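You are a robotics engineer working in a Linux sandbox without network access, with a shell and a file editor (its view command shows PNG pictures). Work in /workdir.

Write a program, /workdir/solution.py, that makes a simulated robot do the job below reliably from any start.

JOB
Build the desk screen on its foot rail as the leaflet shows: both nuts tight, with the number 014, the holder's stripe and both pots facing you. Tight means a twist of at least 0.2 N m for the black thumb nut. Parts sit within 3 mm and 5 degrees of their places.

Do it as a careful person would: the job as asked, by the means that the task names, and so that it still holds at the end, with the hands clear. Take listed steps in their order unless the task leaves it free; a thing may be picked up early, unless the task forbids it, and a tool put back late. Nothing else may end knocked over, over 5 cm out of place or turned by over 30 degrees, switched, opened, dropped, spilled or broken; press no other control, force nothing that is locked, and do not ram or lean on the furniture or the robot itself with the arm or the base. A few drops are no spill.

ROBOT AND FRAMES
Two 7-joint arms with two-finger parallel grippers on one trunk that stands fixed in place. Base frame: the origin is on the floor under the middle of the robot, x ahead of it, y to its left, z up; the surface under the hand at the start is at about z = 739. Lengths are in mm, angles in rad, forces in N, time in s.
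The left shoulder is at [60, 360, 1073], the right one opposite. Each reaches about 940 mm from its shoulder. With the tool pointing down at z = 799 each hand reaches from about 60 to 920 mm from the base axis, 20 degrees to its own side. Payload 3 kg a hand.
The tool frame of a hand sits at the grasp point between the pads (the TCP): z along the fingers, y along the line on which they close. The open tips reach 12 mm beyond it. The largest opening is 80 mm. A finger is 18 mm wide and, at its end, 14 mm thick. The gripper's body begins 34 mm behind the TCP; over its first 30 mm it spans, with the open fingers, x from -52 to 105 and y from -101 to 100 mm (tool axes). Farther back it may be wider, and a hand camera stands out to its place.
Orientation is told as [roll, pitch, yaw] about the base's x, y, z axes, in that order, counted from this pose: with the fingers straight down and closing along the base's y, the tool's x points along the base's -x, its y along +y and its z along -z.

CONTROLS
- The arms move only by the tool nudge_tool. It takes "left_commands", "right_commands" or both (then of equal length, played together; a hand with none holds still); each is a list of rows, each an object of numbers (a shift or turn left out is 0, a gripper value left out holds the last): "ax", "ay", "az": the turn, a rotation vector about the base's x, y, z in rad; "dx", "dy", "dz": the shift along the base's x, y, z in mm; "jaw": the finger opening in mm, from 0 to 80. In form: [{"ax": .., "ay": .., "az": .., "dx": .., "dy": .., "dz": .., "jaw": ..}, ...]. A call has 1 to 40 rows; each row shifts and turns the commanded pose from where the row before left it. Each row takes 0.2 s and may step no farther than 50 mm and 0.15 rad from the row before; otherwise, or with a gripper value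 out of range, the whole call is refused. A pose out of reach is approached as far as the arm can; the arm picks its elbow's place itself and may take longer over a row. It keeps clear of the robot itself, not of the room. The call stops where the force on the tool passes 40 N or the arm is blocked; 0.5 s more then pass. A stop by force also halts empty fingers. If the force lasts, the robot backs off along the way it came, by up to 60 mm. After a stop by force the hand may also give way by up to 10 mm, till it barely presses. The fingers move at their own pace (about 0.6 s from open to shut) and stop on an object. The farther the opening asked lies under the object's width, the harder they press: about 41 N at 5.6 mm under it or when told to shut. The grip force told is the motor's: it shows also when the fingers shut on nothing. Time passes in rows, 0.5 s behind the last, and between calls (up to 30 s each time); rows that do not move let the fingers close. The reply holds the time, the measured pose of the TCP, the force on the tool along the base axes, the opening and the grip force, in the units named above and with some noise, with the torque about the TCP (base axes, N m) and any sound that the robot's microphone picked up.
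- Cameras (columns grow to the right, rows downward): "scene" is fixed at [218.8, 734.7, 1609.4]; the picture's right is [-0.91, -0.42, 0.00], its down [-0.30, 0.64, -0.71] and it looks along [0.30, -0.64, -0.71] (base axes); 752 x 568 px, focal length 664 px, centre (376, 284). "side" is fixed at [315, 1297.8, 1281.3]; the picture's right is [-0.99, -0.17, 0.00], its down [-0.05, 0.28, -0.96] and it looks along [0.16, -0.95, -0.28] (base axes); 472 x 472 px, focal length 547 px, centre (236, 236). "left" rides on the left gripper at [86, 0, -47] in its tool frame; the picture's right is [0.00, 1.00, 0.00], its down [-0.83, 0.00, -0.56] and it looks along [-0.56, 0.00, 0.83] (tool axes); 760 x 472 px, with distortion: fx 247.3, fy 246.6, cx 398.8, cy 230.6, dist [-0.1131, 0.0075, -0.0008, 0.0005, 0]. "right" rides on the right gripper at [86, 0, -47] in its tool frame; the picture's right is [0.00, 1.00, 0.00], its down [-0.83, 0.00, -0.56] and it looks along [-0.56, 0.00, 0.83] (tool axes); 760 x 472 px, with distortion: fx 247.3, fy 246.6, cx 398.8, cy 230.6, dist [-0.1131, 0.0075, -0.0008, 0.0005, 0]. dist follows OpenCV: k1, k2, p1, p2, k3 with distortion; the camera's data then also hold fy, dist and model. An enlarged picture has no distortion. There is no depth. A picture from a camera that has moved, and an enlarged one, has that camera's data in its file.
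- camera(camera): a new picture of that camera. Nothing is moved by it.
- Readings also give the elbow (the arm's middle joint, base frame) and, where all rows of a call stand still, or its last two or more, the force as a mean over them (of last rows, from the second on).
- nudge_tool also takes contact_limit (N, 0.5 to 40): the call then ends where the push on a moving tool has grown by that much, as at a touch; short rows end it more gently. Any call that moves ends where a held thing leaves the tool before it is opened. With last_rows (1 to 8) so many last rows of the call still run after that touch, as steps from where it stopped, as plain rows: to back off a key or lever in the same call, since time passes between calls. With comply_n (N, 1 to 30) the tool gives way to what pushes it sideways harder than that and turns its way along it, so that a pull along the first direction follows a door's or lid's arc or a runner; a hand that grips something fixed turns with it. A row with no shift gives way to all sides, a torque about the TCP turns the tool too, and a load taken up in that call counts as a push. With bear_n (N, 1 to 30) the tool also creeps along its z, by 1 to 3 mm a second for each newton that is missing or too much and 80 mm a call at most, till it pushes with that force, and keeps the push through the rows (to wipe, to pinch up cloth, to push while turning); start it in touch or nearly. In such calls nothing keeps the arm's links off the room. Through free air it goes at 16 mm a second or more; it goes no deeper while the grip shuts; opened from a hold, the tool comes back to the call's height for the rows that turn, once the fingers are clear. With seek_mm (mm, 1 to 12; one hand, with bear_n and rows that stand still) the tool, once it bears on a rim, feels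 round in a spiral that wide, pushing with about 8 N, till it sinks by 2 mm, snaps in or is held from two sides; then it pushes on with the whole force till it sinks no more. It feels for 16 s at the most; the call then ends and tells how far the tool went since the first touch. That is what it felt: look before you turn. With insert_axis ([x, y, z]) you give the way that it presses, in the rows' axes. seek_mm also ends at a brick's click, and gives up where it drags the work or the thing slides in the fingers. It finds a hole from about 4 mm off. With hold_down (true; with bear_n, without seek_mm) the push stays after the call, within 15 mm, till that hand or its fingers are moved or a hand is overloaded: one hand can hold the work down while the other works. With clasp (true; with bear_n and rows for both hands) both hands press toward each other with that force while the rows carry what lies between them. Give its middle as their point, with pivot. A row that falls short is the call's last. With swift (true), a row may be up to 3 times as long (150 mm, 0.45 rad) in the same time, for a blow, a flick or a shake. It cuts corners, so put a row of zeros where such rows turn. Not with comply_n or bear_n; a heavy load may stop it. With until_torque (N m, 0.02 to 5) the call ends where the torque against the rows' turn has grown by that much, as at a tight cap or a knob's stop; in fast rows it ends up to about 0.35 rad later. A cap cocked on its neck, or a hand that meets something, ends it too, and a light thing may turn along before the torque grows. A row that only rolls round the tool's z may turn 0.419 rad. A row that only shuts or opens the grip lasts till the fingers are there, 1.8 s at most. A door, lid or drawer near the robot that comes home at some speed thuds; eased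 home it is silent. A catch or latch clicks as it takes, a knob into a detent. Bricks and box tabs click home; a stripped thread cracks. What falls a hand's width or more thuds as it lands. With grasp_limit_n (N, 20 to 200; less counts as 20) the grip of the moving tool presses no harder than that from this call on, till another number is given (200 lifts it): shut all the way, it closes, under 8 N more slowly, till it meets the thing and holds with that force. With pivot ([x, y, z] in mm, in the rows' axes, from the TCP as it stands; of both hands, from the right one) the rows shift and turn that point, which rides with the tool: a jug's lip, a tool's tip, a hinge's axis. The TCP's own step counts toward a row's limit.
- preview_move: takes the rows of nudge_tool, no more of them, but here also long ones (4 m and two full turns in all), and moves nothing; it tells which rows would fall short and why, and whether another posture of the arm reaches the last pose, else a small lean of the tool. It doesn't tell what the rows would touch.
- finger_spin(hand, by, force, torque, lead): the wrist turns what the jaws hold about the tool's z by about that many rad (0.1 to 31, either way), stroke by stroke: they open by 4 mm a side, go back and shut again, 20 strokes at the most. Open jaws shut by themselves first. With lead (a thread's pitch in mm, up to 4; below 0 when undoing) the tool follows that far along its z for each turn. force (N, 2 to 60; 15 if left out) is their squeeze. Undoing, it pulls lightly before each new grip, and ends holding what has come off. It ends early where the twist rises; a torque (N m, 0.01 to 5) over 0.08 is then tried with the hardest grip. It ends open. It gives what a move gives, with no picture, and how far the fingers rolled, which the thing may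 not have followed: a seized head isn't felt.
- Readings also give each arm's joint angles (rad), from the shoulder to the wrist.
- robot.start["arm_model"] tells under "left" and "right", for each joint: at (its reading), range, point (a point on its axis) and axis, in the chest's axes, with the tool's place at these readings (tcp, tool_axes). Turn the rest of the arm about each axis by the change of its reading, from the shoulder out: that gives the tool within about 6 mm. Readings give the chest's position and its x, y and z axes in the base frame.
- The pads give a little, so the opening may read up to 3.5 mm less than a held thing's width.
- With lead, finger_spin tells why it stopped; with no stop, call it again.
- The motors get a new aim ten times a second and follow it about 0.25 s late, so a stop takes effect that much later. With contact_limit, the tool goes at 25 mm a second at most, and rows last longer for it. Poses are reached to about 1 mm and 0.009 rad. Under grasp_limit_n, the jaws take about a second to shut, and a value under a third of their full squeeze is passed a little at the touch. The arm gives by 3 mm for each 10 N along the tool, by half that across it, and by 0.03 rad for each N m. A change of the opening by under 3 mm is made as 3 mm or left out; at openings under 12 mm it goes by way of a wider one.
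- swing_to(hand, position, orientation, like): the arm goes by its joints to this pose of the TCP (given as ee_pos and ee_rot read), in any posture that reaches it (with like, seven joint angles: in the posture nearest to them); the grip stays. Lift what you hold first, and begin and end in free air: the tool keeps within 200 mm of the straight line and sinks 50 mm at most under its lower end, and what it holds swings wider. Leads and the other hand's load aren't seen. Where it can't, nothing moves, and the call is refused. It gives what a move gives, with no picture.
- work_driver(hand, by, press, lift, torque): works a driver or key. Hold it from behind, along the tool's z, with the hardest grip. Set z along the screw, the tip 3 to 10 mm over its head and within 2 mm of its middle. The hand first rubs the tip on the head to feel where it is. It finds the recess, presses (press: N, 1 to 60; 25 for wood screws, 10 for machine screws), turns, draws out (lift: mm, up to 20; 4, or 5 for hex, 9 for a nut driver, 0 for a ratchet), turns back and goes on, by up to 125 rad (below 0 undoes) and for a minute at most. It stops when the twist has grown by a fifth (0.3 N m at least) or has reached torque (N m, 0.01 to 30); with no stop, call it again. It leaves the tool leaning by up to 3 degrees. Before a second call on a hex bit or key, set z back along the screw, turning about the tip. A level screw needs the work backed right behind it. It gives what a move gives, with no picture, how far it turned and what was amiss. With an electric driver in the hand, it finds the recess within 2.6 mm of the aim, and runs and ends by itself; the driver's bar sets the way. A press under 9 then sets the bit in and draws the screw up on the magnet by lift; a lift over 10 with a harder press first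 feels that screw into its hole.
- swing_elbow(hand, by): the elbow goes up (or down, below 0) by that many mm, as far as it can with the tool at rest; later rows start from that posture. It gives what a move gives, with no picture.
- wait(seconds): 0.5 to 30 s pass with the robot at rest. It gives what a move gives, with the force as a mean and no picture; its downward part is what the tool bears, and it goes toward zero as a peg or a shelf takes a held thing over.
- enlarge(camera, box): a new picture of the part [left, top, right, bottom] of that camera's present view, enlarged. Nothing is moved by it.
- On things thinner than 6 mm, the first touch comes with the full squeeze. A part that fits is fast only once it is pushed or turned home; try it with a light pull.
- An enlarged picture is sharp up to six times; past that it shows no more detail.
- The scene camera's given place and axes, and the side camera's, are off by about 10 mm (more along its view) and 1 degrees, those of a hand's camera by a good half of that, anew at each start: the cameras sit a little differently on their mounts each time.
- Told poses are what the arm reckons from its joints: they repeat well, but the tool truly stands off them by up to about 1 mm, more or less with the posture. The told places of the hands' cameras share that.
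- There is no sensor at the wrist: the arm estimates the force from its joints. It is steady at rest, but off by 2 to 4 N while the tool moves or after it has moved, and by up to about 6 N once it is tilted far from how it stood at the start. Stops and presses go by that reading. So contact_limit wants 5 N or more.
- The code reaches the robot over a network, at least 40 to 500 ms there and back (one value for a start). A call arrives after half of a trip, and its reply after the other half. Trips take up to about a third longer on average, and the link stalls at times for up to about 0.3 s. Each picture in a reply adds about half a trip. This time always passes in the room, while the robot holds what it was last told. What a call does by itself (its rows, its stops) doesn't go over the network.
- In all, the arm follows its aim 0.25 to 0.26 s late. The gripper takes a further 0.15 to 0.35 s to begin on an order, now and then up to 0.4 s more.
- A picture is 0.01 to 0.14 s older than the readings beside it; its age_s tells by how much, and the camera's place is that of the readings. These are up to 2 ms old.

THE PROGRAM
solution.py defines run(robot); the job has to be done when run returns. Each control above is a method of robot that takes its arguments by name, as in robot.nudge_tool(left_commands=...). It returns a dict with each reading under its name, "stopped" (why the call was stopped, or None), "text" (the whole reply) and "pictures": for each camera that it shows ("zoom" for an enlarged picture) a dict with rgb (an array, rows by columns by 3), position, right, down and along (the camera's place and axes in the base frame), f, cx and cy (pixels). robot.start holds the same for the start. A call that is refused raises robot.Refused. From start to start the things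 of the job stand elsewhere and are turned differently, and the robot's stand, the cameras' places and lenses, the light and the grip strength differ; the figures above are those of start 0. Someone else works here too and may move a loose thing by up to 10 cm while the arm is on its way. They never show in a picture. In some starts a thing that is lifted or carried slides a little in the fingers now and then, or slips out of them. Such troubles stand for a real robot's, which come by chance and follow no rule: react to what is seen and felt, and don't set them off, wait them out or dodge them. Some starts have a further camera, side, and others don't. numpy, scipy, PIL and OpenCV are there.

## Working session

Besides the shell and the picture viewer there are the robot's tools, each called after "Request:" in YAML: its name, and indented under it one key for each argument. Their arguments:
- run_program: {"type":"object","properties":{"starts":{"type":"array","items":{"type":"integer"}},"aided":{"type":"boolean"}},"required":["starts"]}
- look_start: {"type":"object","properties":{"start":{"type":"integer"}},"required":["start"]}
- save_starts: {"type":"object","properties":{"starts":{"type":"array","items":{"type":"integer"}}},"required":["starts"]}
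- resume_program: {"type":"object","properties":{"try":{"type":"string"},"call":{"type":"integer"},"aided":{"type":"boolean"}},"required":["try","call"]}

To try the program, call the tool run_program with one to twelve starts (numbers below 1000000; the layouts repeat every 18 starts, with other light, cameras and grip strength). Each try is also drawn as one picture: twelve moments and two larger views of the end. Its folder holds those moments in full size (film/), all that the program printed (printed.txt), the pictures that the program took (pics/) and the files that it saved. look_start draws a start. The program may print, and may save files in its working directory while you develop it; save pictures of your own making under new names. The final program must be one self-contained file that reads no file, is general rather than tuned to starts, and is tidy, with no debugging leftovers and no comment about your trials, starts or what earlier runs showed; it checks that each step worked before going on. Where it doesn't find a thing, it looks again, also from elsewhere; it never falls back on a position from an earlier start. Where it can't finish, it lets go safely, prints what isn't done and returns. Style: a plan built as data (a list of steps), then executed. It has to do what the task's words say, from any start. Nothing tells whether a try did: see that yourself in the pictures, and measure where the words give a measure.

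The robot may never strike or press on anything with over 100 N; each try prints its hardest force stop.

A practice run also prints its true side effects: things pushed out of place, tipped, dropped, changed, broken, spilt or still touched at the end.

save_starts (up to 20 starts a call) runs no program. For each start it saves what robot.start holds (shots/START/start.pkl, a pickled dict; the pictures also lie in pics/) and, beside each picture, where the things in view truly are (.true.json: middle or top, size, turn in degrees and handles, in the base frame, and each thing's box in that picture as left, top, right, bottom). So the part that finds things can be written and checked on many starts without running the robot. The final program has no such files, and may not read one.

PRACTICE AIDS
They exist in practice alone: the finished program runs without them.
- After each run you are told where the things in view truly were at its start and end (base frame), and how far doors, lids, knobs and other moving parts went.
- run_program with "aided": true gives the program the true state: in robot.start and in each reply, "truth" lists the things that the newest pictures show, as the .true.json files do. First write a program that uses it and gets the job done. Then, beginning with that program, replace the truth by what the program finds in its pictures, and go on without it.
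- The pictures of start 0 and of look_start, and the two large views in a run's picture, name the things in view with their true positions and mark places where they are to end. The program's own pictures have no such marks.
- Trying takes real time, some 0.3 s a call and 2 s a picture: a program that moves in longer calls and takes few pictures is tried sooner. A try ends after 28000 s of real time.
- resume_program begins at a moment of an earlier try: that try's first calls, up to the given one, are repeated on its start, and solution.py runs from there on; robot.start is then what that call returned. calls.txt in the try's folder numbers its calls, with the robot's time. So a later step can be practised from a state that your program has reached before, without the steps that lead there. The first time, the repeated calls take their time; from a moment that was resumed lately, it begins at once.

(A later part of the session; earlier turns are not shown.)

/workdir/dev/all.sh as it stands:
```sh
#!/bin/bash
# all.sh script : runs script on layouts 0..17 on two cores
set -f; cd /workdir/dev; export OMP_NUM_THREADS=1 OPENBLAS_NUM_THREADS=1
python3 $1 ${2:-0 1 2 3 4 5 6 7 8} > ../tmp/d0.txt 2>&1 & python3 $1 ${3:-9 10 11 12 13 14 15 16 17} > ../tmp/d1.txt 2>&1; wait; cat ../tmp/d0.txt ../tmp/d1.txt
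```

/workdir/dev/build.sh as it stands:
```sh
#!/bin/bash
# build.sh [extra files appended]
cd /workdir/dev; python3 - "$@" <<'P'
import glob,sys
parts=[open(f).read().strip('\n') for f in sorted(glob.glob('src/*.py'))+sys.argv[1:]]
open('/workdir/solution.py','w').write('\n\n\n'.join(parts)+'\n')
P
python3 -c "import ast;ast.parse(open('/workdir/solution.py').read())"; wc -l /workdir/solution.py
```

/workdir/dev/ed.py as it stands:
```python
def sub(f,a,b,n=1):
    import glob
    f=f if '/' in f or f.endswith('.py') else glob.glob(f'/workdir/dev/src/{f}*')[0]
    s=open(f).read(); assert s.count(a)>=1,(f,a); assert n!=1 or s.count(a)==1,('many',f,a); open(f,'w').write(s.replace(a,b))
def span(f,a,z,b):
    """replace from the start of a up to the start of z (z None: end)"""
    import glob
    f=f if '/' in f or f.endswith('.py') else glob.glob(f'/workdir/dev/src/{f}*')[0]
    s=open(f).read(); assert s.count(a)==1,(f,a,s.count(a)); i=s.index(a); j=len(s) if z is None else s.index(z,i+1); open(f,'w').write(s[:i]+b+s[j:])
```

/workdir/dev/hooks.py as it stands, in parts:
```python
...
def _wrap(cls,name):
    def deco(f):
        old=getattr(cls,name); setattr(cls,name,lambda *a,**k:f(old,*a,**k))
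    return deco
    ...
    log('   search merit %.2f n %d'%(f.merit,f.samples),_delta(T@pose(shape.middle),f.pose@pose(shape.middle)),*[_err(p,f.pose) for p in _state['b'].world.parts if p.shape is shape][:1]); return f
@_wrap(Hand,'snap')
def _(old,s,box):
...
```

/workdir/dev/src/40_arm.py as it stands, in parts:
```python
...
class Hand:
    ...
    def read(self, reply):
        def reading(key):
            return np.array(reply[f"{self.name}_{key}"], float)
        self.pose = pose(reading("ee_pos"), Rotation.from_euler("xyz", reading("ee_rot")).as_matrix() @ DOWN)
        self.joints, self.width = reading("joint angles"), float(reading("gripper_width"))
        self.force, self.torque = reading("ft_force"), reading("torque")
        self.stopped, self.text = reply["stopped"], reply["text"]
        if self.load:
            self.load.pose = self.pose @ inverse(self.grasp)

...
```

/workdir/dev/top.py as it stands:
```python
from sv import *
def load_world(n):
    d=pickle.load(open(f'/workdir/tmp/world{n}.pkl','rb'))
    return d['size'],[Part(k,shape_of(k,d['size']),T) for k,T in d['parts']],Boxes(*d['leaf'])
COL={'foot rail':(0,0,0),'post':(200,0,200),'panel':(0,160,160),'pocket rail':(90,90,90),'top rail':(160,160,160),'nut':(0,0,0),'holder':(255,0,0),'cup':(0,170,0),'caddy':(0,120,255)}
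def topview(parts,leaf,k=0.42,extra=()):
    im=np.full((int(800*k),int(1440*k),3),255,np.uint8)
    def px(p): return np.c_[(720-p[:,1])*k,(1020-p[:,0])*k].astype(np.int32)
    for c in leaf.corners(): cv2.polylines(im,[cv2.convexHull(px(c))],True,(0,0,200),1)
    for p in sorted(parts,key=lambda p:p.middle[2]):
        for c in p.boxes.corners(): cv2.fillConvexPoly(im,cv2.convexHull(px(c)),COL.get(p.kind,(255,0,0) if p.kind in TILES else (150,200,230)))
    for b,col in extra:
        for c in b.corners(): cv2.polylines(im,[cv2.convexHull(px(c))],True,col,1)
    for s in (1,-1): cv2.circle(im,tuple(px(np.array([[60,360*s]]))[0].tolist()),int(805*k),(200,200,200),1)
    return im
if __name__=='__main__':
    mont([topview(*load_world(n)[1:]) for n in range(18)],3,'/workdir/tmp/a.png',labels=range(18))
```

```bash
cd /workdir/dev; python3 - <<'E'
from ed import *
sub('40','''        self.force, self.torque = reading("ft_force"), reading("torque")
        self.stopped, self.text = reply["stopped"], reply["text"]
''','''        self.stopped = reply["stopped"]
''')
sub('/workdir/dev/hooks.py','''@_wrap(Hand,'snap')''','''@_wrap(Hand,'read')
def _(old,s,r):
    old(s,r); s.force,s.torque=np.array(r[s.name+'_ft_force']),np.array(r[s.name+'_torque'])
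@_wrap(Hand,'snap')''')
E
cat scen.py; time ./all.sh fake.py 2>&1 | cut -c1-150
```

```text
"""random fallen parts in the fake"""
from fake import *
import io, contextlib, dbgway
def scenario(seed,kinds=None):
    rng=np.random.default_rng(seed); n=int(rng.integers(18)); b=make(n); w=b.world
    steps=[s for s in PLAN if s.kind in (kinds or (*TILES,*TILES,'holder','cup','caddy','post','nut'))]; step=steps[rng.integers(len(steps))]
    for s in PLAN[:PLAN.index(step)]:
        p=next(p for p in w.loose if p.kind==s.kind); p.pose,p.fixed=b.planner.place_of(s),True
    built=b.planner.built(PLAN[:PLAN.index(step)])
    part=next(p for p in w.loose if p.kind==step.kind); a=part.middle
    for p in w.loose:
        if p is not part and len(built) and p.boxes.gaps(built).min()<30: p.pose=None
    ups=(Y,-Y) if part.kind in TILES else (X,Y,-Y) if part.kind=='post' else (Y,-Y,Y,-Y,-Z) if part.kind=='pocket rail' else (Y,) if part.kind=='top rail' else [u for u in RESTS[part.kind] if not tippy(part.shape,resting(part.shape,u,0,(0,0),0))]
    while True:
        at=a+(rng.uniform(0,1)**2 if seed<100 else rng.uniform(0,1.2))*(b.planner.place_of(step)[:3,3]-a)+rng.normal(size=3)*(45 if seed<100 else 70)
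        part.pose=resting(part.shape,ups[rng.integers(len(ups))],rng.uniform(0,7),at,w.table)
        if part.boxes.gaps(w.obstacles([part])[1:]).min()>0.5 and apply(inverse(w.foot.pose),at)[1]<0: break
    return b,n,step,part
if __name__=='__main__':
    for seed in range(int(sys.argv[1]),int(sys.argv[2])):
        t=time.time(); b,n,step,part=scenario(seed,[k.replace('_',' ') for k in sys.argv[3:]]); w=b.world
        d='%d L%d %s at %s rel %s up %s gap %.0f'%(seed,n,part.kind,part.middle[:2].round(),apply(inverse(w.foot.pose),part.middle)[:2].round(),part.pose[2,:3].round(1),part.boxes.gaps(w.obstacles([part])[1:]).min())
        o=io.StringIO()
        ok=False
        with contextlib.redirect_stdout(o),suppress(AssertionError): ok=b.perform(step)
        L=o.getvalue().split('\n'); tr=[l.split(': ')[1] for l in L if l.startswith(step.name+':')]
        print('ok  ' if ok else 'FAIL',d,'| hops',len(b.extra),'drags',sum('DRAG' in l for l in L),'troubles',len(tr),set(tr) or '','%.0fs'%(time.time()-t),*[l for l in L if 'NOWAY' in l][-1:]*bool(tr),flush=True)
LAYOUT 0
  holder      holder      l w17 tilt 0>0 at [23.  3.  8.] cost 25.5 to [536. 469.] up [0. 1. 0.]
  right nut   nut         l w29 tilt 0>0 at [-0. -0. 16.] cost 23.1 to [442. 374.] up [0. 0. 1.]
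  holder      holder      l w17 tilt 23>68 at [60.  5.  8.] cost 20.4 to [429. 382.] up [1. 0. 0.]
  holder      holder      l w25 tilt 68>23 at [24.  0. 18.] cost 9.3 SEAT
  cpu 68 sim 1673 swings 329
LAYOUT 1
  holder      holder      r w24 tilt 22>68 at [23.  0. -2.] cost 19.4 to [ 485. -349.] up [1. 0. 0.]
  holder      holder      r w24 tilt 68>22 at [ 1.  0. 18.] cost 8.2 SEAT
  cpu 48 sim 1423 swings 281
LAYOUT 2
  right post  post        r w30 tilt 23>68 at [  0.   7. 103.] cost 15.8 to [ 746. -288.] up [0. 0. 1.]
  holder      holder      r w15 tilt 0>0 at [-0.  5.  7.] cost 27.6 to [ 425. -283.] up [0. 1. 0.]
  holder      holder      r w15 tilt 23>68 at [-53.   7.   7.] cost 19.3 to [452. -28.] up [-1.  0.  0.]
  holder      holder      l w22 tilt 68>23 at [-21.   0.  17.] cost 9.3 SEAT
  caddy       caddy       r w52 tilt 28>28 at [  0. -10.  28.] cost 8.9 SEAT
  cpu 58 sim 1607 swings 326
LAYOUT 3
  right post  post        r w26 tilt 60>23 at [  1.   0. 233.] cost 9.9 SEAT
  holder      holder      r w17 tilt 22>68 at [25. -5.  9.] cost 21.4 to [ 523. -432.] up [1. 0. 0.]
  holder      holder      r w26 tilt 68>23 at [ 1.  0. 18.] cost 8.1 SEAT
  cpu 55 sim 1538 swings 309
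LAYOUT 4
  cpu 66 sim 1465 swings 282
LAYOUT 5
  cpu 43 sim 1588 swings 323
LAYOUT 6
  cpu 46 sim 1424 swings 283
LAYOUT 7
  caddy       caddy       r w59 tilt 51>51 at [  0. -12.  31.] cost 13.8 to [ 569. -519.] up [0. 0. 1.]
  cpu 47 sim 1482 swings 296
LAYOUT 8
  caddy       caddy       l w55 tilt 23>23 at [  0. -10.  30.] cost 8.4 SEAT
  cpu 44 sim 1479 swings 300
LAYOUT 9
  cpu 50 sim 1463 swings 295
LAYOUT 10
  caddy       caddy       r w55 tilt 45>45 at [ 0. 11. 29.] cost 15.0 to [ 426. -501.] up [0. 0. 1.]
  right post  post        r w31 tilt 23>68 at [  0.   6. 148.] cost 13.5 SEAT
  top rail    top rail    r w26 tilt 23>23 at [-30.   0.  17.] cost 18.8 to [ 781. -511.] up [0. 0. 1.]
  cpu 68 sim 1582 swings 314
LAYOUT 11
  right nut   nut         r w27 tilt 0>0 at [-0.  0. 16.] cost 8.7 SEAT
  holder      holder      r w16 tilt 23>68 at [23.  6.  8.] cost 19.3 to [ 519. -250.] up [1. 0. 0.]
  holder      holder      r w24 tilt 68>22 at [ 1.  0. 18.] cost 8.7 SEAT
  cpu 52 sim 1531 swings 307
LAYOUT 12
  right nut   nut         r w25 tilt 0>0 at [-1.  2. 15.] cost 15.3 to [ 523. -254.] up [0. 0. 1.]
  caddy       caddy       r w52 tilt 28>28 at [  0. -10.  29.] cost 8.3 SEAT
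  cpu 42 sim 1336 swings 270
LAYOUT 13
  tile 0      tile 0      l w36 tilt 23>23 at [ 0.  1. 44.] cost 8.8 SEAT
  cpu 45 sim 1451 swings 292
LAYOUT 14
  cpu 55 sim 1488 swings 293
LAYOUT 15
  cpu 51 sim 1568 swings 316
LAYOUT 16
  left post   post        r w22 tilt 45>45 at [ -4.   0. 182.] cost 8.1 SEAT
  right post  post        r w22 tilt 22>23 at [ 3.  0. 54.] cost 18.9 to [ 563. -486.] up [1. 0. 0.]
  right post  post        r w22 tilt 23>68 at [  3.   0. 181.] cost 11.3 SEAT
  right nut   nut         l w25 tilt 23>23 at [ 1. -1. 18.] cost 13.6 to [485. 299.] up [0. 0. 1.]
  caddy       caddy       r w52 tilt 28>28 at [  0. -10.  28.] cost 8.7 SEAT
  cpu 54 sim 1530 swings 308
LAYOUT 17
  right nut   nut         r w25 tilt 0>0 at [ 1.  2. 20.] cost 19.6 to [ 702. -409.] up [0. 0. 1.]
  cpu 49 sim 1454 swings 292
real	7m53.996s
user	15m29.240s
sys	0m3.512s
```

```bash
cd /workdir/dev; echo "VERB=False; STOP_AFTER=None" > ../tmp/opt.py; ./build.sh hooks.py ../tmp/opt.py
```

```text
2598 /workdir/solution.py
```

Request:
run_program:
  starts: [67,68,69,70,71,72,73,74,75,76,77,78]

```text
start 67: the program ran to its end; ended at 1852 s after 971 calls; force stops 0; side effects: none; picture: runs/033_start67/film.png
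truly, at the start (base frame, mm): grooved post middle [343.0, -213.0, 870.0], turned 173.0 degrees; grooved post middle [666.0, -37.0, 870.0], turned 0.0 degrees; cloth panel middle [461.0, 529.0, 799.0], turned 10.0 degrees; cloth panel middle [473.0, 458.0, 799.0], turned 10.0 degrees; pocket rail middle [425.0, 77.0, 758.0], turned -81.0 degrees; green pen cup middle [491.0, -193.0, 781.0], turned -15.0 degrees; orange clip caddy middle [550.0, -388.0, 762.0], turned -95.0 degrees; top rail middle [679.0, 142.0, 749.0], turned -81.0 degrees; blue number holder middle [335.0, -64.0, 759.0], turned -91.0 degrees; figure zero tile middle [289.0, 266.0, 773.0], turned -92.0 degrees; figure one tile middle [288.0, 204.0, 773.0], turned -92.0 degrees; figure four tile middle [291.0, 333.0, 773.0], turned -92.0 degrees; black thumb nut middle [623.0, 95.0, 750.0], turned 90.0 degrees; black thumb nut middle [512.0, -283.0, 750.0], turned 30.0 degrees; post board middle [640.0, -225.0, 758.0], turned -84.0 degrees; tile stand middle [289.0, 266.0, 750.0], turned -92.0 degrees
truly, at the end (base frame, mm): grooved post middle [579.0, -82.0, 886.0], turned -86.0 degrees; grooved post middle [533.0, 337.0, 886.0], turned -85.0 degrees; cloth panel middle [556.0, 127.0, 807.0], turned -84.0 degrees; cloth panel middle [556.0, 128.0, 936.0], turned -84.0 degrees; pocket rail middle [550.0, 127.0, 872.0], turned -84.0 degrees; green pen cup middle [533.0, 22.0, 843.0], turned -84.0 degrees; orange clip caddy middle [509.0, 226.0, 862.0], turned -84.0 degrees; top rail middle [556.0, 127.0, 993.0], turned 97.0 degrees; blue number holder middle [556.0, 127.0, 1003.0], turned -84.0 degrees; figure zero tile middle [551.0, 168.0, 1031.0], turned -84.0 degrees; figure one tile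 middle [555.0, 128.0, 1031.0], turned -84.0 degrees; figure four tile middle [560.0, 86.0, 1031.0], turned -84.0 degrees; black thumb nut middle [579.0, -82.0, 1008.0], turned 166.0 degrees
The desk screen is built.

start 68: the program ran to its end; ended at 1973 s after 1044 calls; force stops 0; side effects: none; picture: runs/033_start68/film.png
truly, at the start (base frame, mm): grooved post middle [784.0, -135.0, 861.0], turned -171.0 degrees; grooved post middle [655.0, -337.0, 861.0], turned 36.0 degrees; cloth panel middle [431.0, 480.0, 791.0], turned 22.0 degrees; cloth panel middle [459.0, 414.0, 791.0], turned 22.0 degrees; pocket rail middle [516.0, 66.0, 750.0], turned -74.0 degrees; green pen cup middle [735.0, 135.0, 773.0], turned 8.0 degrees; orange clip caddy middle [481.0, -289.0, 754.0], turned 142.0 degrees; top rail middle [454.0, -1.0, 742.0], turned -79.0 degrees; blue number holder middle [414.0, -121.0, 754.0], turned -81.0 degrees; figure zero tile middle [363.0, 130.0, 765.0], turned -77.0 degrees; figure one tile middle [377.0, 70.0, 765.0], turned -77.0 degrees; figure four tile middle [348.0, 194.0, 765.0], turned -77.0 degrees; black thumb nut middle [639.0, -414.0, 743.0], turned -153.0 degrees; black thumb nut middle [579.0, -316.0, 743.0], turned -127.0 degrees; post board middle [719.0, -251.0, 750.0], turned -77.0 degrees; desk screen leaflet middle [792.0, 491.0, 874.0], turned -76.0 degrees
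truly, at the end (base frame, mm): grooved post middle [640.0, -115.0, 877.0], turned -79.0 degrees; grooved post middle [544.0, 292.0, 877.0], turned 100.0 degrees; cloth panel middle [592.0, 89.0, 927.0], turned -77.0 degrees; cloth panel middle [592.0, 89.0, 800.0], turned -77.0 degrees; pocket rail middle [586.0, 88.0, 863.0], turned -77.0 degrees; green pen cup middle [582.0, -18.0, 835.0], turned -77.0 degrees; orange clip caddy middle [533.0, 181.0, 854.0], turned -77.0 degrees; top rail middle [592.0, 89.0, 983.0], turned -77.0 degrees; blue number holder middle [592.0, 89.0, 993.0], turned -76.0 degrees; figure zero tile middle [582.0, 128.0, 1021.0], turned -77.0 degrees; figure one tile middle [592.0, 90.0, 1021.0], turned -76.0 degrees; figure four tile middle [602.0, 49.0, 1021.0], turned -77.0 degrees; black thumb nut middle [544.0, 293.0, 999.0], turned 64.0 degrees; black thumb nut middle [640.0, -115.0, 999.0], turned -72.0 degrees
left nut: the nut isn't under the hand
The desk screen is built.

start 69: the program ran to its end; ended at 1940 s after 1051 calls; force stops 0; side effects: none; picture: runs/033_start69/film.png
truly, at the start (base frame, mm): grooved post middle [684.0, -271.0, 868.0], turned -3.0 degrees; grooved post middle [722.0, -364.0, 868.0], turned 87.0 degrees; cloth panel middle [522.0, 513.0, 797.0], turned 19.0 degrees; cloth panel middle [545.0, 444.0, 797.0], turned 19.0 degrees; pocket rail middle [483.0, 109.0, 755.0], turned -85.0 degrees; green pen cup middle [531.0, -190.0, 779.0], turned -49.0 degrees; orange clip caddy middle [714.0, -143.0, 759.0], turned -168.0 degrees; top rail middle [434.0, 37.0, 747.0], turned -85.0 degrees; blue number holder middle [366.0, -146.0, 756.0], turned -111.0 degrees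; figure zero tile middle [363.0, 163.0, 771.0], turned -80.0 degrees; figure one tile middle [374.0, 102.0, 771.0], turned -80.0 degrees; figure four tile middle [352.0, 230.0, 771.0], turned -80.0 degrees; black thumb nut middle [440.0, -261.0, 748.0], turned 78.0 degrees; black thumb nut middle [551.0, -68.0, 748.0], turned 25.0 degrees; tile stand middle [363.0, 163.0, 747.0], turned -80.0 degrees; panel stand middle [533.0, 478.0, 756.0], turned -71.0 degrees
truly, at the end (base frame, mm): grooved post middle [619.0, -120.0, 885.0], turned 92.0 degrees; grooved post middle [583.0, 305.0, 885.0], turned 92.0 degrees; cloth panel middle [601.0, 93.0, 936.0], turned -85.0 degrees; cloth panel middle [601.0, 93.0, 806.0], turned -85.0 degrees; pocket rail middle [595.0, 93.0, 871.0], turned -85.0 degrees; green pen cup middle [575.0, -13.0, 842.0], turned -85.0 degrees; orange clip caddy middle [555.0, 194.0, 861.0], turned -85.0 degrees; top rail middle [601.0, 93.0, 993.0], turned -85.0 degrees; blue number holder middle [601.0, 94.0, 1003.0], turned -85.0 degrees; figure zero tile middle [598.0, 136.0, 1032.0], turned -85.0 degrees; figure one tile middle [602.0, 94.0, 1032.0], turned -85.0 degrees; figure four tile middle [605.0, 53.0, 1032.0], turned -85.0 degrees; black thumb nut middle [583.0, 305.0, 1009.0], turned 52.0 degrees; black thumb nut middle [619.0, -120.0, 1009.0], turned 55.0 degrees
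The desk screen is built.

start 70: the program ran to its end; ended at 2176 s after 1052 calls; force stops 0; side effects: none; picture: runs/033_start70/film.png
truly, at the start (base frame, mm): grooved post middle [914.0, -351.0, 755.0], turned -45.0 degrees; grooved post middle [646.0, -374.0, 854.0], turned -9.0 degrees; cloth panel middle [477.0, 503.0, 791.0], turned 13.0 degrees; cloth panel middle [491.0, 440.0, 791.0], turned 13.0 degrees; pocket rail middle [595.0, 193.0, 754.0], turned -69.0 degrees; green pen cup middle [548.0, -264.0, 774.0], turned 61.0 degrees; orange clip caddy middle [680.0, -278.0, 757.0], turned -100.0 degrees; top rail middle [511.0, 49.0, 746.0], turned -76.0 degrees; blue number holder middle [476.0, -106.0, 757.0], turned -71.0 degrees; figure zero tile middle [423.0, 106.0, 768.0], turned -66.0 degrees; figure one tile middle [446.0, 55.0, 768.0], turned -66.0 degrees; figure four tile middle [399.0, 161.0, 768.0], turned -66.0 degrees; black thumb nut middle [846.0, 37.0, 747.0], turned -163.0 degrees; black thumb nut middle [826.0, -382.0, 747.0], turned -74.0 degrees; tile stand middle [423.0, 106.0, 747.0], turned -66.0 degrees; holder rest middle [476.0, -106.0, 747.0], turned -71.0 degrees
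truly, at the end (base frame, mm): grooved post middle [732.0, -74.0, 869.0], turned -78.0 degrees; grooved post middle [634.0, 292.0, 869.0], turned 102.0 degrees; cloth panel middle [683.0, 109.0, 914.0], turned -75.0 degrees; cloth panel middle [683.0, 109.0, 799.0], turned -75.0 degrees; pocket rail middle [678.0, 108.0, 856.0], turned -75.0 degrees; green pen cup middle [677.0, 12.0, 830.0], turned -75.0 degrees; orange clip caddy middle [628.0, 189.0, 847.0], turned -75.0 degrees; top rail middle [683.0, 109.0, 965.0], turned -75.0 degrees; blue number holder middle [682.0, 109.0, 974.0], turned -75.0 degrees; figure zero tile middle [673.0, 144.0, 999.0], turned -75.0 degrees; figure one tile middle [683.0, 110.0, 999.0], turned -75.0 degrees; figure four tile middle [693.0, 73.0, 999.0], turned -74.0 degrees; black thumb nut middle [634.0, 292.0, 979.0], turned -49.0 degrees; black thumb nut middle [732.0, -74.0, 979.0], turned -133.0 degrees
right nut: the nut isn't under the hand
The desk screen is built.

start 71: the program ran to its end; ended at 1928 s after 973 calls; force stops 0; side effects: none; picture: runs/033_start71/film.png
truly, at the start (base frame, mm): grooved post middle [706.0, -221.0, 859.0], turned -57.0 degrees; grooved post middle [388.0, -232.0, 859.0], turned -20.0 degrees; cloth panel middle [722.0, 354.0, 794.0], turned -26.0 degrees; cloth panel middle [693.0, 295.0, 794.0], turned -26.0 degrees; pocket rail middle [569.0, 62.0, 756.0], turned -111.0 degrees; green pen cup middle [505.0, -432.0, 777.0], turned -62.0 degrees; orange clip caddy middle [387.0, -334.0, 760.0], turned -81.0 degrees; top rail middle [471.0, 8.0, 748.0], turned -106.0 degrees; blue number holder middle [395.0, -4.0, 759.0], turned -110.0 degrees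; figure zero tile middle [449.0, 178.0, 770.0], turned -103.0 degrees; figure one tile middle [436.0, 122.0, 770.0], turned -103.0 degrees; figure four tile middle [462.0, 237.0, 770.0], turned -103.0 degrees; black thumb nut middle [443.0, -254.0, 749.0], turned 134.0 degrees; black thumb nut middle [594.0, -152.0, 749.0], turned 111.0 degrees; tile stand middle [449.0, 178.0, 749.0], turned -103.0 degrees; post board middle [610.0, -390.0, 756.0], turned -104.0 degrees
truly, at the end (base frame, mm): grooved post middle [607.0, -217.0, 874.0], turned -107.0 degrees; grooved post middle [701.0, 158.0, 874.0], turned -107.0 degrees; cloth panel middle [654.0, -30.0, 802.0], turned -104.0 degrees; cloth panel middle [654.0, -29.0, 920.0], turned -104.0 degrees; pocket rail middle [649.0, -29.0, 861.0], turned -104.0 degrees; green pen cup middle [600.0, -113.0, 834.0], turned -104.0 degrees; orange clip caddy middle [644.0, 70.0, 851.0], turned -104.0 degrees; top rail middle [654.0, -29.0, 972.0], turned -104.0 degrees; blue number holder middle [653.0, -30.0, 981.0], turned -104.0 degrees; figure zero tile middle [663.0, 7.0, 1007.0], turned -104.0 degrees; figure one tile middle [654.0, -29.0, 1007.0], turned -104.0 degrees; figure four tile middle [644.0, -67.0, 1007.0], turned -104.0 degrees; black thumb nut middle [701.0, 158.0, 986.0], turned 69.0 degrees; black thumb nut middle [607.0, -217.0, 986.0], turned 160.0 degrees
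The desk screen is built.

start 72: the program ran to its end; ended at 2408 s after 1245 calls; force stops 0; side effects: none; picture: runs/033_start72/film.png
truly, at the start (base frame, mm): grooved post middle [614.0, -480.0, 871.0], turned 180.0 degrees; grooved post middle [644.0, -410.0, 871.0], turned 63.0 degrees; cloth panel middle [607.0, 304.0, 798.0], turned 0.0 degrees; cloth panel middle [607.0, 229.0, 798.0], turned 0.0 degrees; pocket rail middle [448.0, -55.0, 755.0], turned -101.0 degrees; green pen cup middle [424.0, -415.0, 779.0], turned 70.0 degrees; orange clip caddy middle [717.0, -234.0, 759.0], turned -57.0 degrees; top rail middle [394.0, -66.0, 747.0], turned -101.0 degrees; blue number holder middle [487.0, -142.0, 752.0], turned -76.0 degrees; figure zero tile middle [349.0, 71.0, 771.0], turned -104.0 degrees; figure one tile middle [334.0, 9.0, 771.0], turned -104.0 degrees; figure four tile middle [366.0, 138.0, 771.0], turned -104.0 degrees; black thumb nut middle [456.0, -264.0, 748.0], turned -9.0 degrees; black thumb nut middle [606.0, -591.0, 748.0], turned 126.0 degrees; post board middle [534.0, -477.0, 755.0], turned -102.0 degrees; tile stand middle [349.0, 71.0, 747.0], turned -104.0 degrees
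truly, at the end (base frame, mm): grooved post middle [612.0, 97.0, 888.0], turned -105.0 degrees; grooved post middle [520.0, -327.0, 888.0], turned 76.0 degrees; cloth panel middle [566.0, -115.0, 807.0], turned -102.0 degrees; cloth panel middle [566.0, -115.0, 939.0], turned -102.0 degrees; pocket rail middle [560.0, -114.0, 873.0], turned -102.0 degrees; green pen cup middle [509.0, -211.0, 843.0], turned -102.0 degrees; orange clip caddy middle [552.0, -3.0, 863.0], turned -102.0 degrees; top rail middle [567.0, -115.0, 998.0], turned -102.0 degrees; blue number holder middle [567.0, -114.0, 1008.0], turned -102.0 degrees; figure zero tile middle [576.0, -73.0, 1037.0], turned -102.0 degrees; figure one tile middle [567.0, -113.0, 1037.0], turned -102.0 degrees; figure four tile middle [559.0, -155.0, 1037.0], turned -102.0 degrees; black thumb nut middle [520.0, -327.0, 1014.0], turned -161.0 degrees; black thumb nut middle [612.0, 97.0, 1014.0], turned 105.0 degrees
left nut: the nut isn't under the hand
caddy: the caddy isn't under the hand
caddy: the caddy isn't where it was
The desk screen is built.

start 73: the program ran to its end; ended at 1904 s after 1046 calls; force stops 0; side effects: none; picture: runs/033_start73/film.png
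truly, at the start (base frame, mm): grooved post middle [591.0, -45.0, 868.0], turned -119.0 degrees; grooved post middle [750.0, -389.0, 881.0], turned 3.0 degrees; cloth panel middle [687.0, 422.0, 799.0], turned 3.0 degrees; cloth panel middle [690.0, 351.0, 799.0], turned 3.0 degrees; pocket rail middle [540.0, 20.0, 758.0], turned -100.0 degrees; green pen cup middle [354.0, -418.0, 781.0], turned -63.0 degrees; orange clip caddy middle [522.0, -466.0, 762.0], turned 128.0 degrees; top rail middle [491.0, 59.0, 750.0], turned -96.0 degrees; blue number holder middle [598.0, 58.0, 756.0], turned -94.0 degrees; figure zero tile middle [431.0, 194.0, 773.0], turned -104.0 degrees; figure one tile middle [417.0, 135.0, 773.0], turned -104.0 degrees; figure four tile middle [447.0, 258.0, 773.0], turned -104.0 degrees; black thumb nut middle [483.0, -224.0, 751.0], turned 74.0 degrees; black thumb nut middle [360.0, -253.0, 751.0], turned 64.0 degrees; post board middle [721.0, -391.0, 758.0], turned -78.0 degrees; tile stand middle [431.0, 194.0, 750.0], turned -104.0 degrees
truly, at the end (base frame, mm): grooved post middle [693.0, 205.0, 885.0], turned -102.0 degrees; grooved post middle [624.0, -205.0, 885.0], turned 78.0 degrees; cloth panel middle [658.0, 0.0, 807.0], turned -99.0 degrees; cloth panel middle [658.0, 0.0, 934.0], turned -99.0 degrees; pocket rail middle [653.0, 1.0, 871.0], turned -99.0 degrees; green pen cup middle [608.0, -94.0, 842.0], turned -99.0 degrees; orange clip caddy middle [640.0, 106.0, 861.0], turned -99.0 degrees; top rail middle [659.0, 0.0, 990.0], turned -100.0 degrees; blue number holder middle [659.0, 0.0, 1000.0], turned -100.0 degrees; figure zero tile middle [666.0, 39.0, 1028.0], turned -99.0 degrees; figure one tile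 middle [660.0, 0.0, 1028.0], turned -99.0 degrees; figure four tile middle [653.0, -41.0, 1028.0], turned -99.0 degrees; black thumb nut middle [693.0, 205.0, 1005.0], turned -91.0 degrees; black thumb nut middle [624.0, -205.0, 1005.0], turned -46.0 degrees
lower panel: the left hand finds no free way
The desk screen is built.

start 74: the program ran to its end; ended at 2192 s after 1181 calls; force stops 0; side effects: none; picture: runs/033_start74/film.png
truly, at the start (base frame, mm): grooved post middle [568.0, -117.0, 854.0], turned -146.0 degrees; grooved post middle [614.0, -224.0, 751.0], turned -66.0 degrees; cloth panel middle [513.0, 416.0, 791.0], turned 28.0 degrees; cloth panel middle [544.0, 359.0, 791.0], turned 28.0 degrees; pocket rail middle [498.0, 16.0, 753.0], turned -80.0 degrees; green pen cup middle [708.0, -36.0, 774.0], turned 167.0 degrees; orange clip caddy middle [622.0, -397.0, 757.0], turned 65.0 degrees; top rail middle [442.0, 24.0, 746.0], turned -81.0 degrees; blue number holder middle [555.0, 72.0, 751.0], turned -96.0 degrees; figure zero tile middle [351.0, 146.0, 767.0], turned -72.0 degrees; figure one tile middle [368.0, 93.0, 767.0], turned -72.0 degrees; figure four tile middle [333.0, 203.0, 767.0], turned -72.0 degrees; black thumb nut middle [499.0, -259.0, 747.0], turned -103.0 degrees; black thumb nut middle [507.0, -366.0, 747.0], turned -88.0 degrees; holder rest middle [401.0, -114.0, 758.0], turned -80.0 degrees; panel stand middle [528.0, 387.0, 754.0], turned -62.0 degrees
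truly, at the end (base frame, mm): grooved post middle [582.0, 224.0, 869.0], turned -82.0 degrees; grooved post middle [651.0, -149.0, 869.0], turned 98.0 degrees; cloth panel middle [617.0, 37.0, 798.0], turned -79.0 degrees; cloth panel middle [616.0, 38.0, 914.0], turned -79.0 degrees; pocket rail middle [612.0, 37.0, 856.0], turned -79.0 degrees; green pen cup middle [603.0, -59.0, 830.0], turned -79.0 degrees; orange clip caddy middle [568.0, 123.0, 847.0], turned -79.0 degrees; top rail middle [616.0, 38.0, 965.0], turned -80.0 degrees; blue number holder middle [616.0, 38.0, 974.0], turned -80.0 degrees; figure zero tile middle [610.0, 74.0, 999.0], turned -80.0 degrees; figure one tile middle [616.0, 39.0, 999.0], turned -80.0 degrees; figure four tile middle [622.0, 2.0, 999.0], turned -80.0 degrees; black thumb nut middle [582.0, 224.0, 979.0], turned -76.0 degrees; black thumb nut middle [651.0, -149.0, 979.0], turned 4.0 degrees
The desk screen is built.

start 75: the program ran to its end; ended at 2028 s after 1115 calls; force stops 0; side effects: none; picture: runs/033_start75/film.png
truly, at the start (base frame, mm): grooved post middle [668.0, -6.0, 778.0], turned 10.0 degrees; grooved post middle [744.0, 39.0, 869.0], turned 127.0 degrees; cloth panel middle [534.0, 555.0, 795.0], turned 24.0 degrees; cloth panel middle [564.0, 486.0, 795.0], turned 24.0 degrees; pocket rail middle [564.0, 150.0, 752.0], turned -78.0 degrees; green pen cup middle [608.0, -213.0, 776.0], turned 27.0 degrees; orange clip caddy middle [494.0, -161.0, 756.0], turned 75.0 degrees; top rail middle [493.0, 147.0, 743.0], turned -80.0 degrees; blue number holder middle [637.0, 13.0, 749.0], turned 115.0 degrees; figure zero tile middle [414.0, 233.0, 768.0], turned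 -81.0 degrees; figure one tile middle [424.0, 169.0, 768.0], turned -81.0 degrees; figure four tile middle [403.0, 302.0, 768.0], turned -81.0 degrees; black thumb nut middle [613.0, -331.0, 744.0], turned 167.0 degrees; black thumb nut middle [641.0, -132.0, 744.0], turned -31.0 degrees; tile stand middle [414.0, 233.0, 744.0], turned -81.0 degrees; panel stand middle [549.0, 520.0, 753.0], turned -66.0 degrees
truly, at the end (base frame, mm): grooved post middle [713.0, -60.0, 886.0], turned -83.0 degrees; grooved post middle [637.0, 375.0, 886.0], turned 97.0 degrees; cloth panel middle [675.0, 157.0, 804.0], turned -80.0 degrees; cloth panel middle [675.0, 158.0, 939.0], turned -80.0 degrees; pocket rail middle [669.0, 157.0, 871.0], turned -80.0 degrees; green pen cup middle [658.0, 46.0, 841.0], turned -80.0 degrees; orange clip caddy middle [619.0, 258.0, 861.0], turned -80.0 degrees; top rail middle [676.0, 158.0, 998.0], turned -80.0 degrees; blue number holder middle [676.0, 158.0, 1009.0], turned -80.0 degrees; figure zero tile middle [669.0, 200.0, 1038.0], turned -80.0 degrees; figure one tile middle [676.0, 158.0, 1038.0], turned -80.0 degrees; figure four tile middle [684.0, 115.0, 1038.0], turned -80.0 degrees; black thumb nut middle [637.0, 375.0, 1015.0], turned 110.0 degrees; black thumb nut middle [713.0, -60.0, 1015.0], turned -11.0 degrees
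The desk screen is built.

start 76: the program ran to its end; ended at 1956 s after 1060 calls; force stops 0; side effects: none; picture: runs/033_start76/film.png
truly, at the start (base frame, mm): grooved post middle [442.0, -432.0, 870.0], turned 161.0 degrees; grooved post middle [587.0, -538.0, 870.0], turned -87.0 degrees; cloth panel middle [612.0, 294.0, 802.0], turned -10.0 degrees; cloth panel middle [600.0, 225.0, 802.0], turned -10.0 degrees; pocket rail middle [515.0, -35.0, 761.0], turned -107.0 degrees; green pen cup middle [316.0, -464.0, 783.0], turned -46.0 degrees; orange clip caddy middle [785.0, -410.0, 765.0], turned -131.0 degrees; top rail middle [397.0, -99.0, 753.0], turned -97.0 degrees; blue number holder middle [325.0, -150.0, 764.0], turned -99.0 degrees; figure zero tile middle [357.0, 83.0, 776.0], turned -104.0 degrees; figure one tile middle [342.0, 25.0, 776.0], turned -104.0 degrees; figure four tile middle [372.0, 147.0, 776.0], turned -104.0 degrees; black thumb nut middle [678.0, -340.0, 754.0], turned -63.0 degrees; black thumb nut middle [735.0, -252.0, 754.0], turned -68.0 degrees; post board middle [591.0, -439.0, 761.0], turned -97.0 degrees; tile stand middle [357.0, 83.0, 753.0], turned -104.0 degrees
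truly, at the end (base frame, mm): grooved post middle [565.0, -280.0, 886.0], turned -100.0 degrees; grooved post middle [615.0, 128.0, 886.0], turned -100.0 degrees; cloth panel middle [590.0, -76.0, 810.0], turned -97.0 degrees; cloth panel middle [590.0, -76.0, 935.0], turned -97.0 degrees; pocket rail middle [584.0, -75.0, 872.0], turned -97.0 degrees; green pen cup middle [544.0, -170.0, 844.0], turned -97.0 degrees; orange clip caddy middle [567.0, 28.0, 863.0], turned -97.0 degrees; top rail middle [590.0, -75.0, 990.0], turned -97.0 degrees; blue number holder middle [590.0, -75.0, 1000.0], turned -97.0 degrees; figure zero tile middle [595.0, -36.0, 1027.0], turned -97.0 degrees; figure one tile middle [590.0, -74.0, 1027.0], turned -97.0 degrees; figure four tile middle [585.0, -115.0, 1027.0], turned -97.0 degrees; black thumb nut middle [615.0, 128.0, 1005.0], turned -45.0 degrees; black thumb nut middle [565.0, -279.0, 1005.0], turned 53.0 degrees
The desk screen is built.

start 77: the program ran to its end; ended at 2116 s after 1106 calls; force stops 0; side effects: none; picture: runs/033_start77/film.png
truly, at the start (base frame, mm): grooved post middle [744.0, 19.0, 874.0], turned -26.0 degrees; grooved post middle [480.0, -280.0, 874.0], turned -91.0 degrees; cloth panel middle [526.0, 590.0, 801.0], turned 8.0 degrees; cloth panel middle [537.0, 516.0, 801.0], turned 8.0 degrees; pocket rail middle [467.0, 179.0, 758.0], turned -88.0 degrees; green pen cup middle [547.0, -31.0, 782.0], turned 13.0 degrees; orange clip caddy middle [674.0, -318.0, 762.0], turned -124.0 degrees; top rail middle [407.0, 161.0, 749.0], turned -87.0 degrees; blue number holder middle [608.0, 113.0, 761.0], turned -20.0 degrees; figure zero tile middle [326.0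, 260.0, 774.0], turned -84.0 degrees; figure one tile middle [332.0, 197.0, 774.0], turned -84.0 degrees; figure four tile middle [319.0, 329.0, 774.0], turned -84.0 degrees; black thumb nut middle [502.0, -166.0, 750.0], turned 180.0 degrees; black thumb nut middle [377.0, -301.0, 750.0], turned -152.0 degrees; panel stand middle [532.0, 553.0, 759.0], turned -82.0 degrees; tile stand middle [326.0, 260.0, 750.0], turned -84.0 degrees
truly, at the end (base frame, mm): grooved post middle [575.0, 364.0, 891.0], turned -89.0 degrees; grooved post middle [602.0, -72.0, 891.0], turned -89.0 degrees; cloth panel middle [588.0, 146.0, 942.0], turned 94.0 degrees; cloth panel middle [588.0, 146.0, 809.0], turned -86.0 degrees; pocket rail middle [582.0, 146.0, 876.0], turned -86.0 degrees; green pen cup middle [559.0, 38.0, 846.0], turned -86.0 degrees; orange clip caddy middle [544.0, 251.0, 866.0], turned -86.0 degrees; top rail middle [587.0, 145.0, 1001.0], turned -86.0 degrees; blue number holder middle [587.0, 146.0, 1011.0], turned -86.0 degrees; figure zero tile middle [585.0, 188.0, 1040.0], turned -86.0 degrees; figure one tile middle [587.0, 147.0, 1040.0], turned -86.0 degrees; figure four tile middle [591.0, 104.0, 1040.0], turned -86.0 degrees; black thumb nut middle [575.0, 363.0, 1017.0], turned -93.0 degrees; black thumb nut middle [602.0, -72.0, 1017.0], turned 87.0 degrees
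upper panel: the panel has slipped out of the fingers
The desk screen is built.

start 78: the program ran to its end; ended at 2026 s after 1031 calls; force stops 0; side effects: none; picture: runs/033_start78/film.png
truly, at the start (base frame, mm): grooved post middle [352.0, -284.0, 863.0], turned -7.0 degrees; grooved post middle [443.0, -450.0, 863.0], turned 128.0 degrees; cloth panel middle [538.0, 380.0, 798.0], turned -27.0 degrees; cloth panel middle [508.0, 321.0, 798.0], turned -27.0 degrees; pocket rail middle [493.0, -4.0, 760.0], turned 71.0 degrees; green pen cup middle [720.0, -88.0, 781.0], turned 112.0 degrees; orange clip caddy middle [593.0, -140.0, 763.0], turned 158.0 degrees; top rail middle [383.0, -21.0, 752.0], turned -92.0 degrees; blue number holder middle [447.0, -277.0, 758.0], turned -66.0 degrees; figure zero tile middle [321.0, 87.0, 774.0], turned -88.0 degrees; figure one tile middle [322.0, 30.0, 774.0], turned -88.0 degrees; figure four tile middle [319.0, 149.0, 774.0], turned -88.0 degrees; black thumb nut middle [479.0, -389.0, 753.0], turned -5.0 degrees; black thumb nut middle [378.0, -466.0, 753.0], turned 84.0 degrees; panel stand middle [523.0, 351.0, 761.0], turned -117.0 degrees; desk screen leaflet middle [871.0, 262.0, 883.0], turned -96.0 degrees
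truly, at the end (base frame, mm): grooved post middle [538.0, -195.0, 878.0], turned 82.0 degrees; grooved post middle [576.0, 193.0, 878.0], turned -98.0 degrees; cloth panel middle [557.0, -1.0, 806.0], turned -95.0 degrees; cloth panel middle [557.0, -1.0, 925.0], turned -95.0 degrees; pocket rail middle [552.0, 0.0, 865.0], turned -95.0 degrees; green pen cup middle [516.0, -92.0, 838.0], turned -95.0 degrees; orange clip caddy middle [532.0, 97.0, 856.0], turned -95.0 degrees; top rail middle [557.0, -2.0, 977.0], turned -96.0 degrees; blue number holder middle [557.0, -1.0, 986.0], turned -96.0 degrees; figure zero tile middle [561.0, 36.0, 1012.0], turned -96.0 degrees; figure one tile middle [558.0, 0.0, 1012.0], turned -95.0 degrees; figure four tile middle [554.0, -39.0, 1012.0], turned -95.0 degrees; black thumb nut middle [576.0, 193.0, 991.0], turned 81.0 degrees; black thumb nut middle [538.0, -194.0, 991.0], turned 153.0 degrees
The desk screen is built.
```

```bash
cd /workdir; wc -l solution.py; for d in runs/033*; do echo -n "$d: "; grep -c "rose to the torque" $d/log.txt | tr '\n' ' '; grep -h "nut height" $d/log.txt | sed 's/.*nut height//; s/o[0-9]*//' | tr '\n' ' '; grep -c "slide_in False" $d/log.txt | tr '\n' ' '; grep -h "END" $d/log.txt; done; grep -h "heard\|NOWAY\|CORNERED\|REFUSED\|REPLAN\|DRAG" runs/033*/log.txt | sed 's/  */ /g' | cut -c1-170 | head -30
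```

```text
2598 solution.py
runs/033_start67: 4  5.4   1.8   -0.9   0.0   4.9   2.9   -0.1   0.3  0 [1852 c971] END real 1840 cpu 160
runs/033_start68: 4  4.9   2.9   -0.1   -0.6   5.4   3.0   0.6   -0.2  1 [1973 c1044] END real 1956 cpu 199
runs/033_start69: 4  5.1   1.5   -0.1   4.5   2.5   -0.6  3 [1940 c1051] END real 1877 cpu 163
runs/033_start70: 4  4.3   1.5   -0.0   4.1   1.8   -0.2  0 [2176 c1052] END real 2005 cpu 192
runs/033_start71: 4  6.2   3.1   1.0   -0.1   5.9   4.0   1.5   0.0  0 [1928 c973] END real 1955 cpu 181
runs/033_start72: 4  5.8   3.2   0.9   0.7   5.0   3.2   0.9   0.1  3 [2408 c1245] END real 2290 cpu 237
runs/033_start73: 4  5.1   2.3   0.1   4.7   2.9   0.0  4 [1904 c1046] END real 1889 cpu 175
runs/033_start74: 4  5.6   2.2   -0.0   -0.3   5.1   3.0   0.5   -0.5  8 [2192 c1181] END real 2096 cpu 164
runs/033_start75: 4  5.0   2.1   -0.3   5.1   2.6   -0.0  2 [2028 c1115] END real 1899 cpu 174
runs/033_start76: 4  6.3   3.4   0.6   -0.8   6.1   4.1   1.3   0.1  3 [1956 c1060] END real 1959 cpu 178
runs/033_start77: 4  6.5   2.9   0.0   0.1   6.1   4.0   1.0   0.3  2 [2116 c1106] END real 1981 cpu 192
runs/033_start78: 4  5.0   1.4   -0.7   0.4   4.3   2.0   -0.2   -0.2  3 [2026 c1031] END real 1960 cpu 185
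[ 98 c48] REFUSED swing_to it found no way there; nothing moved
[ 111 c52] REFUSED swing_to it found no way there; nothing moved
[1976 c938] REPLAN right [ 24.3 5.9 -20.1 27.8 9.5 4.9 -4. ] [-1.6 -3.5 4.6 28.5 1.9 2.9 1.3]
[1418 c632] REPLAN left [-21.9 2.6 18.9 27.7 -3.7 1.2 -1.9] [-13.4 -2.9 12.9 26.7 12. 3.9 -13.2]
[ 270 c162] NOWAY left [595. -1. 805.] [406. 57. 912.]
```

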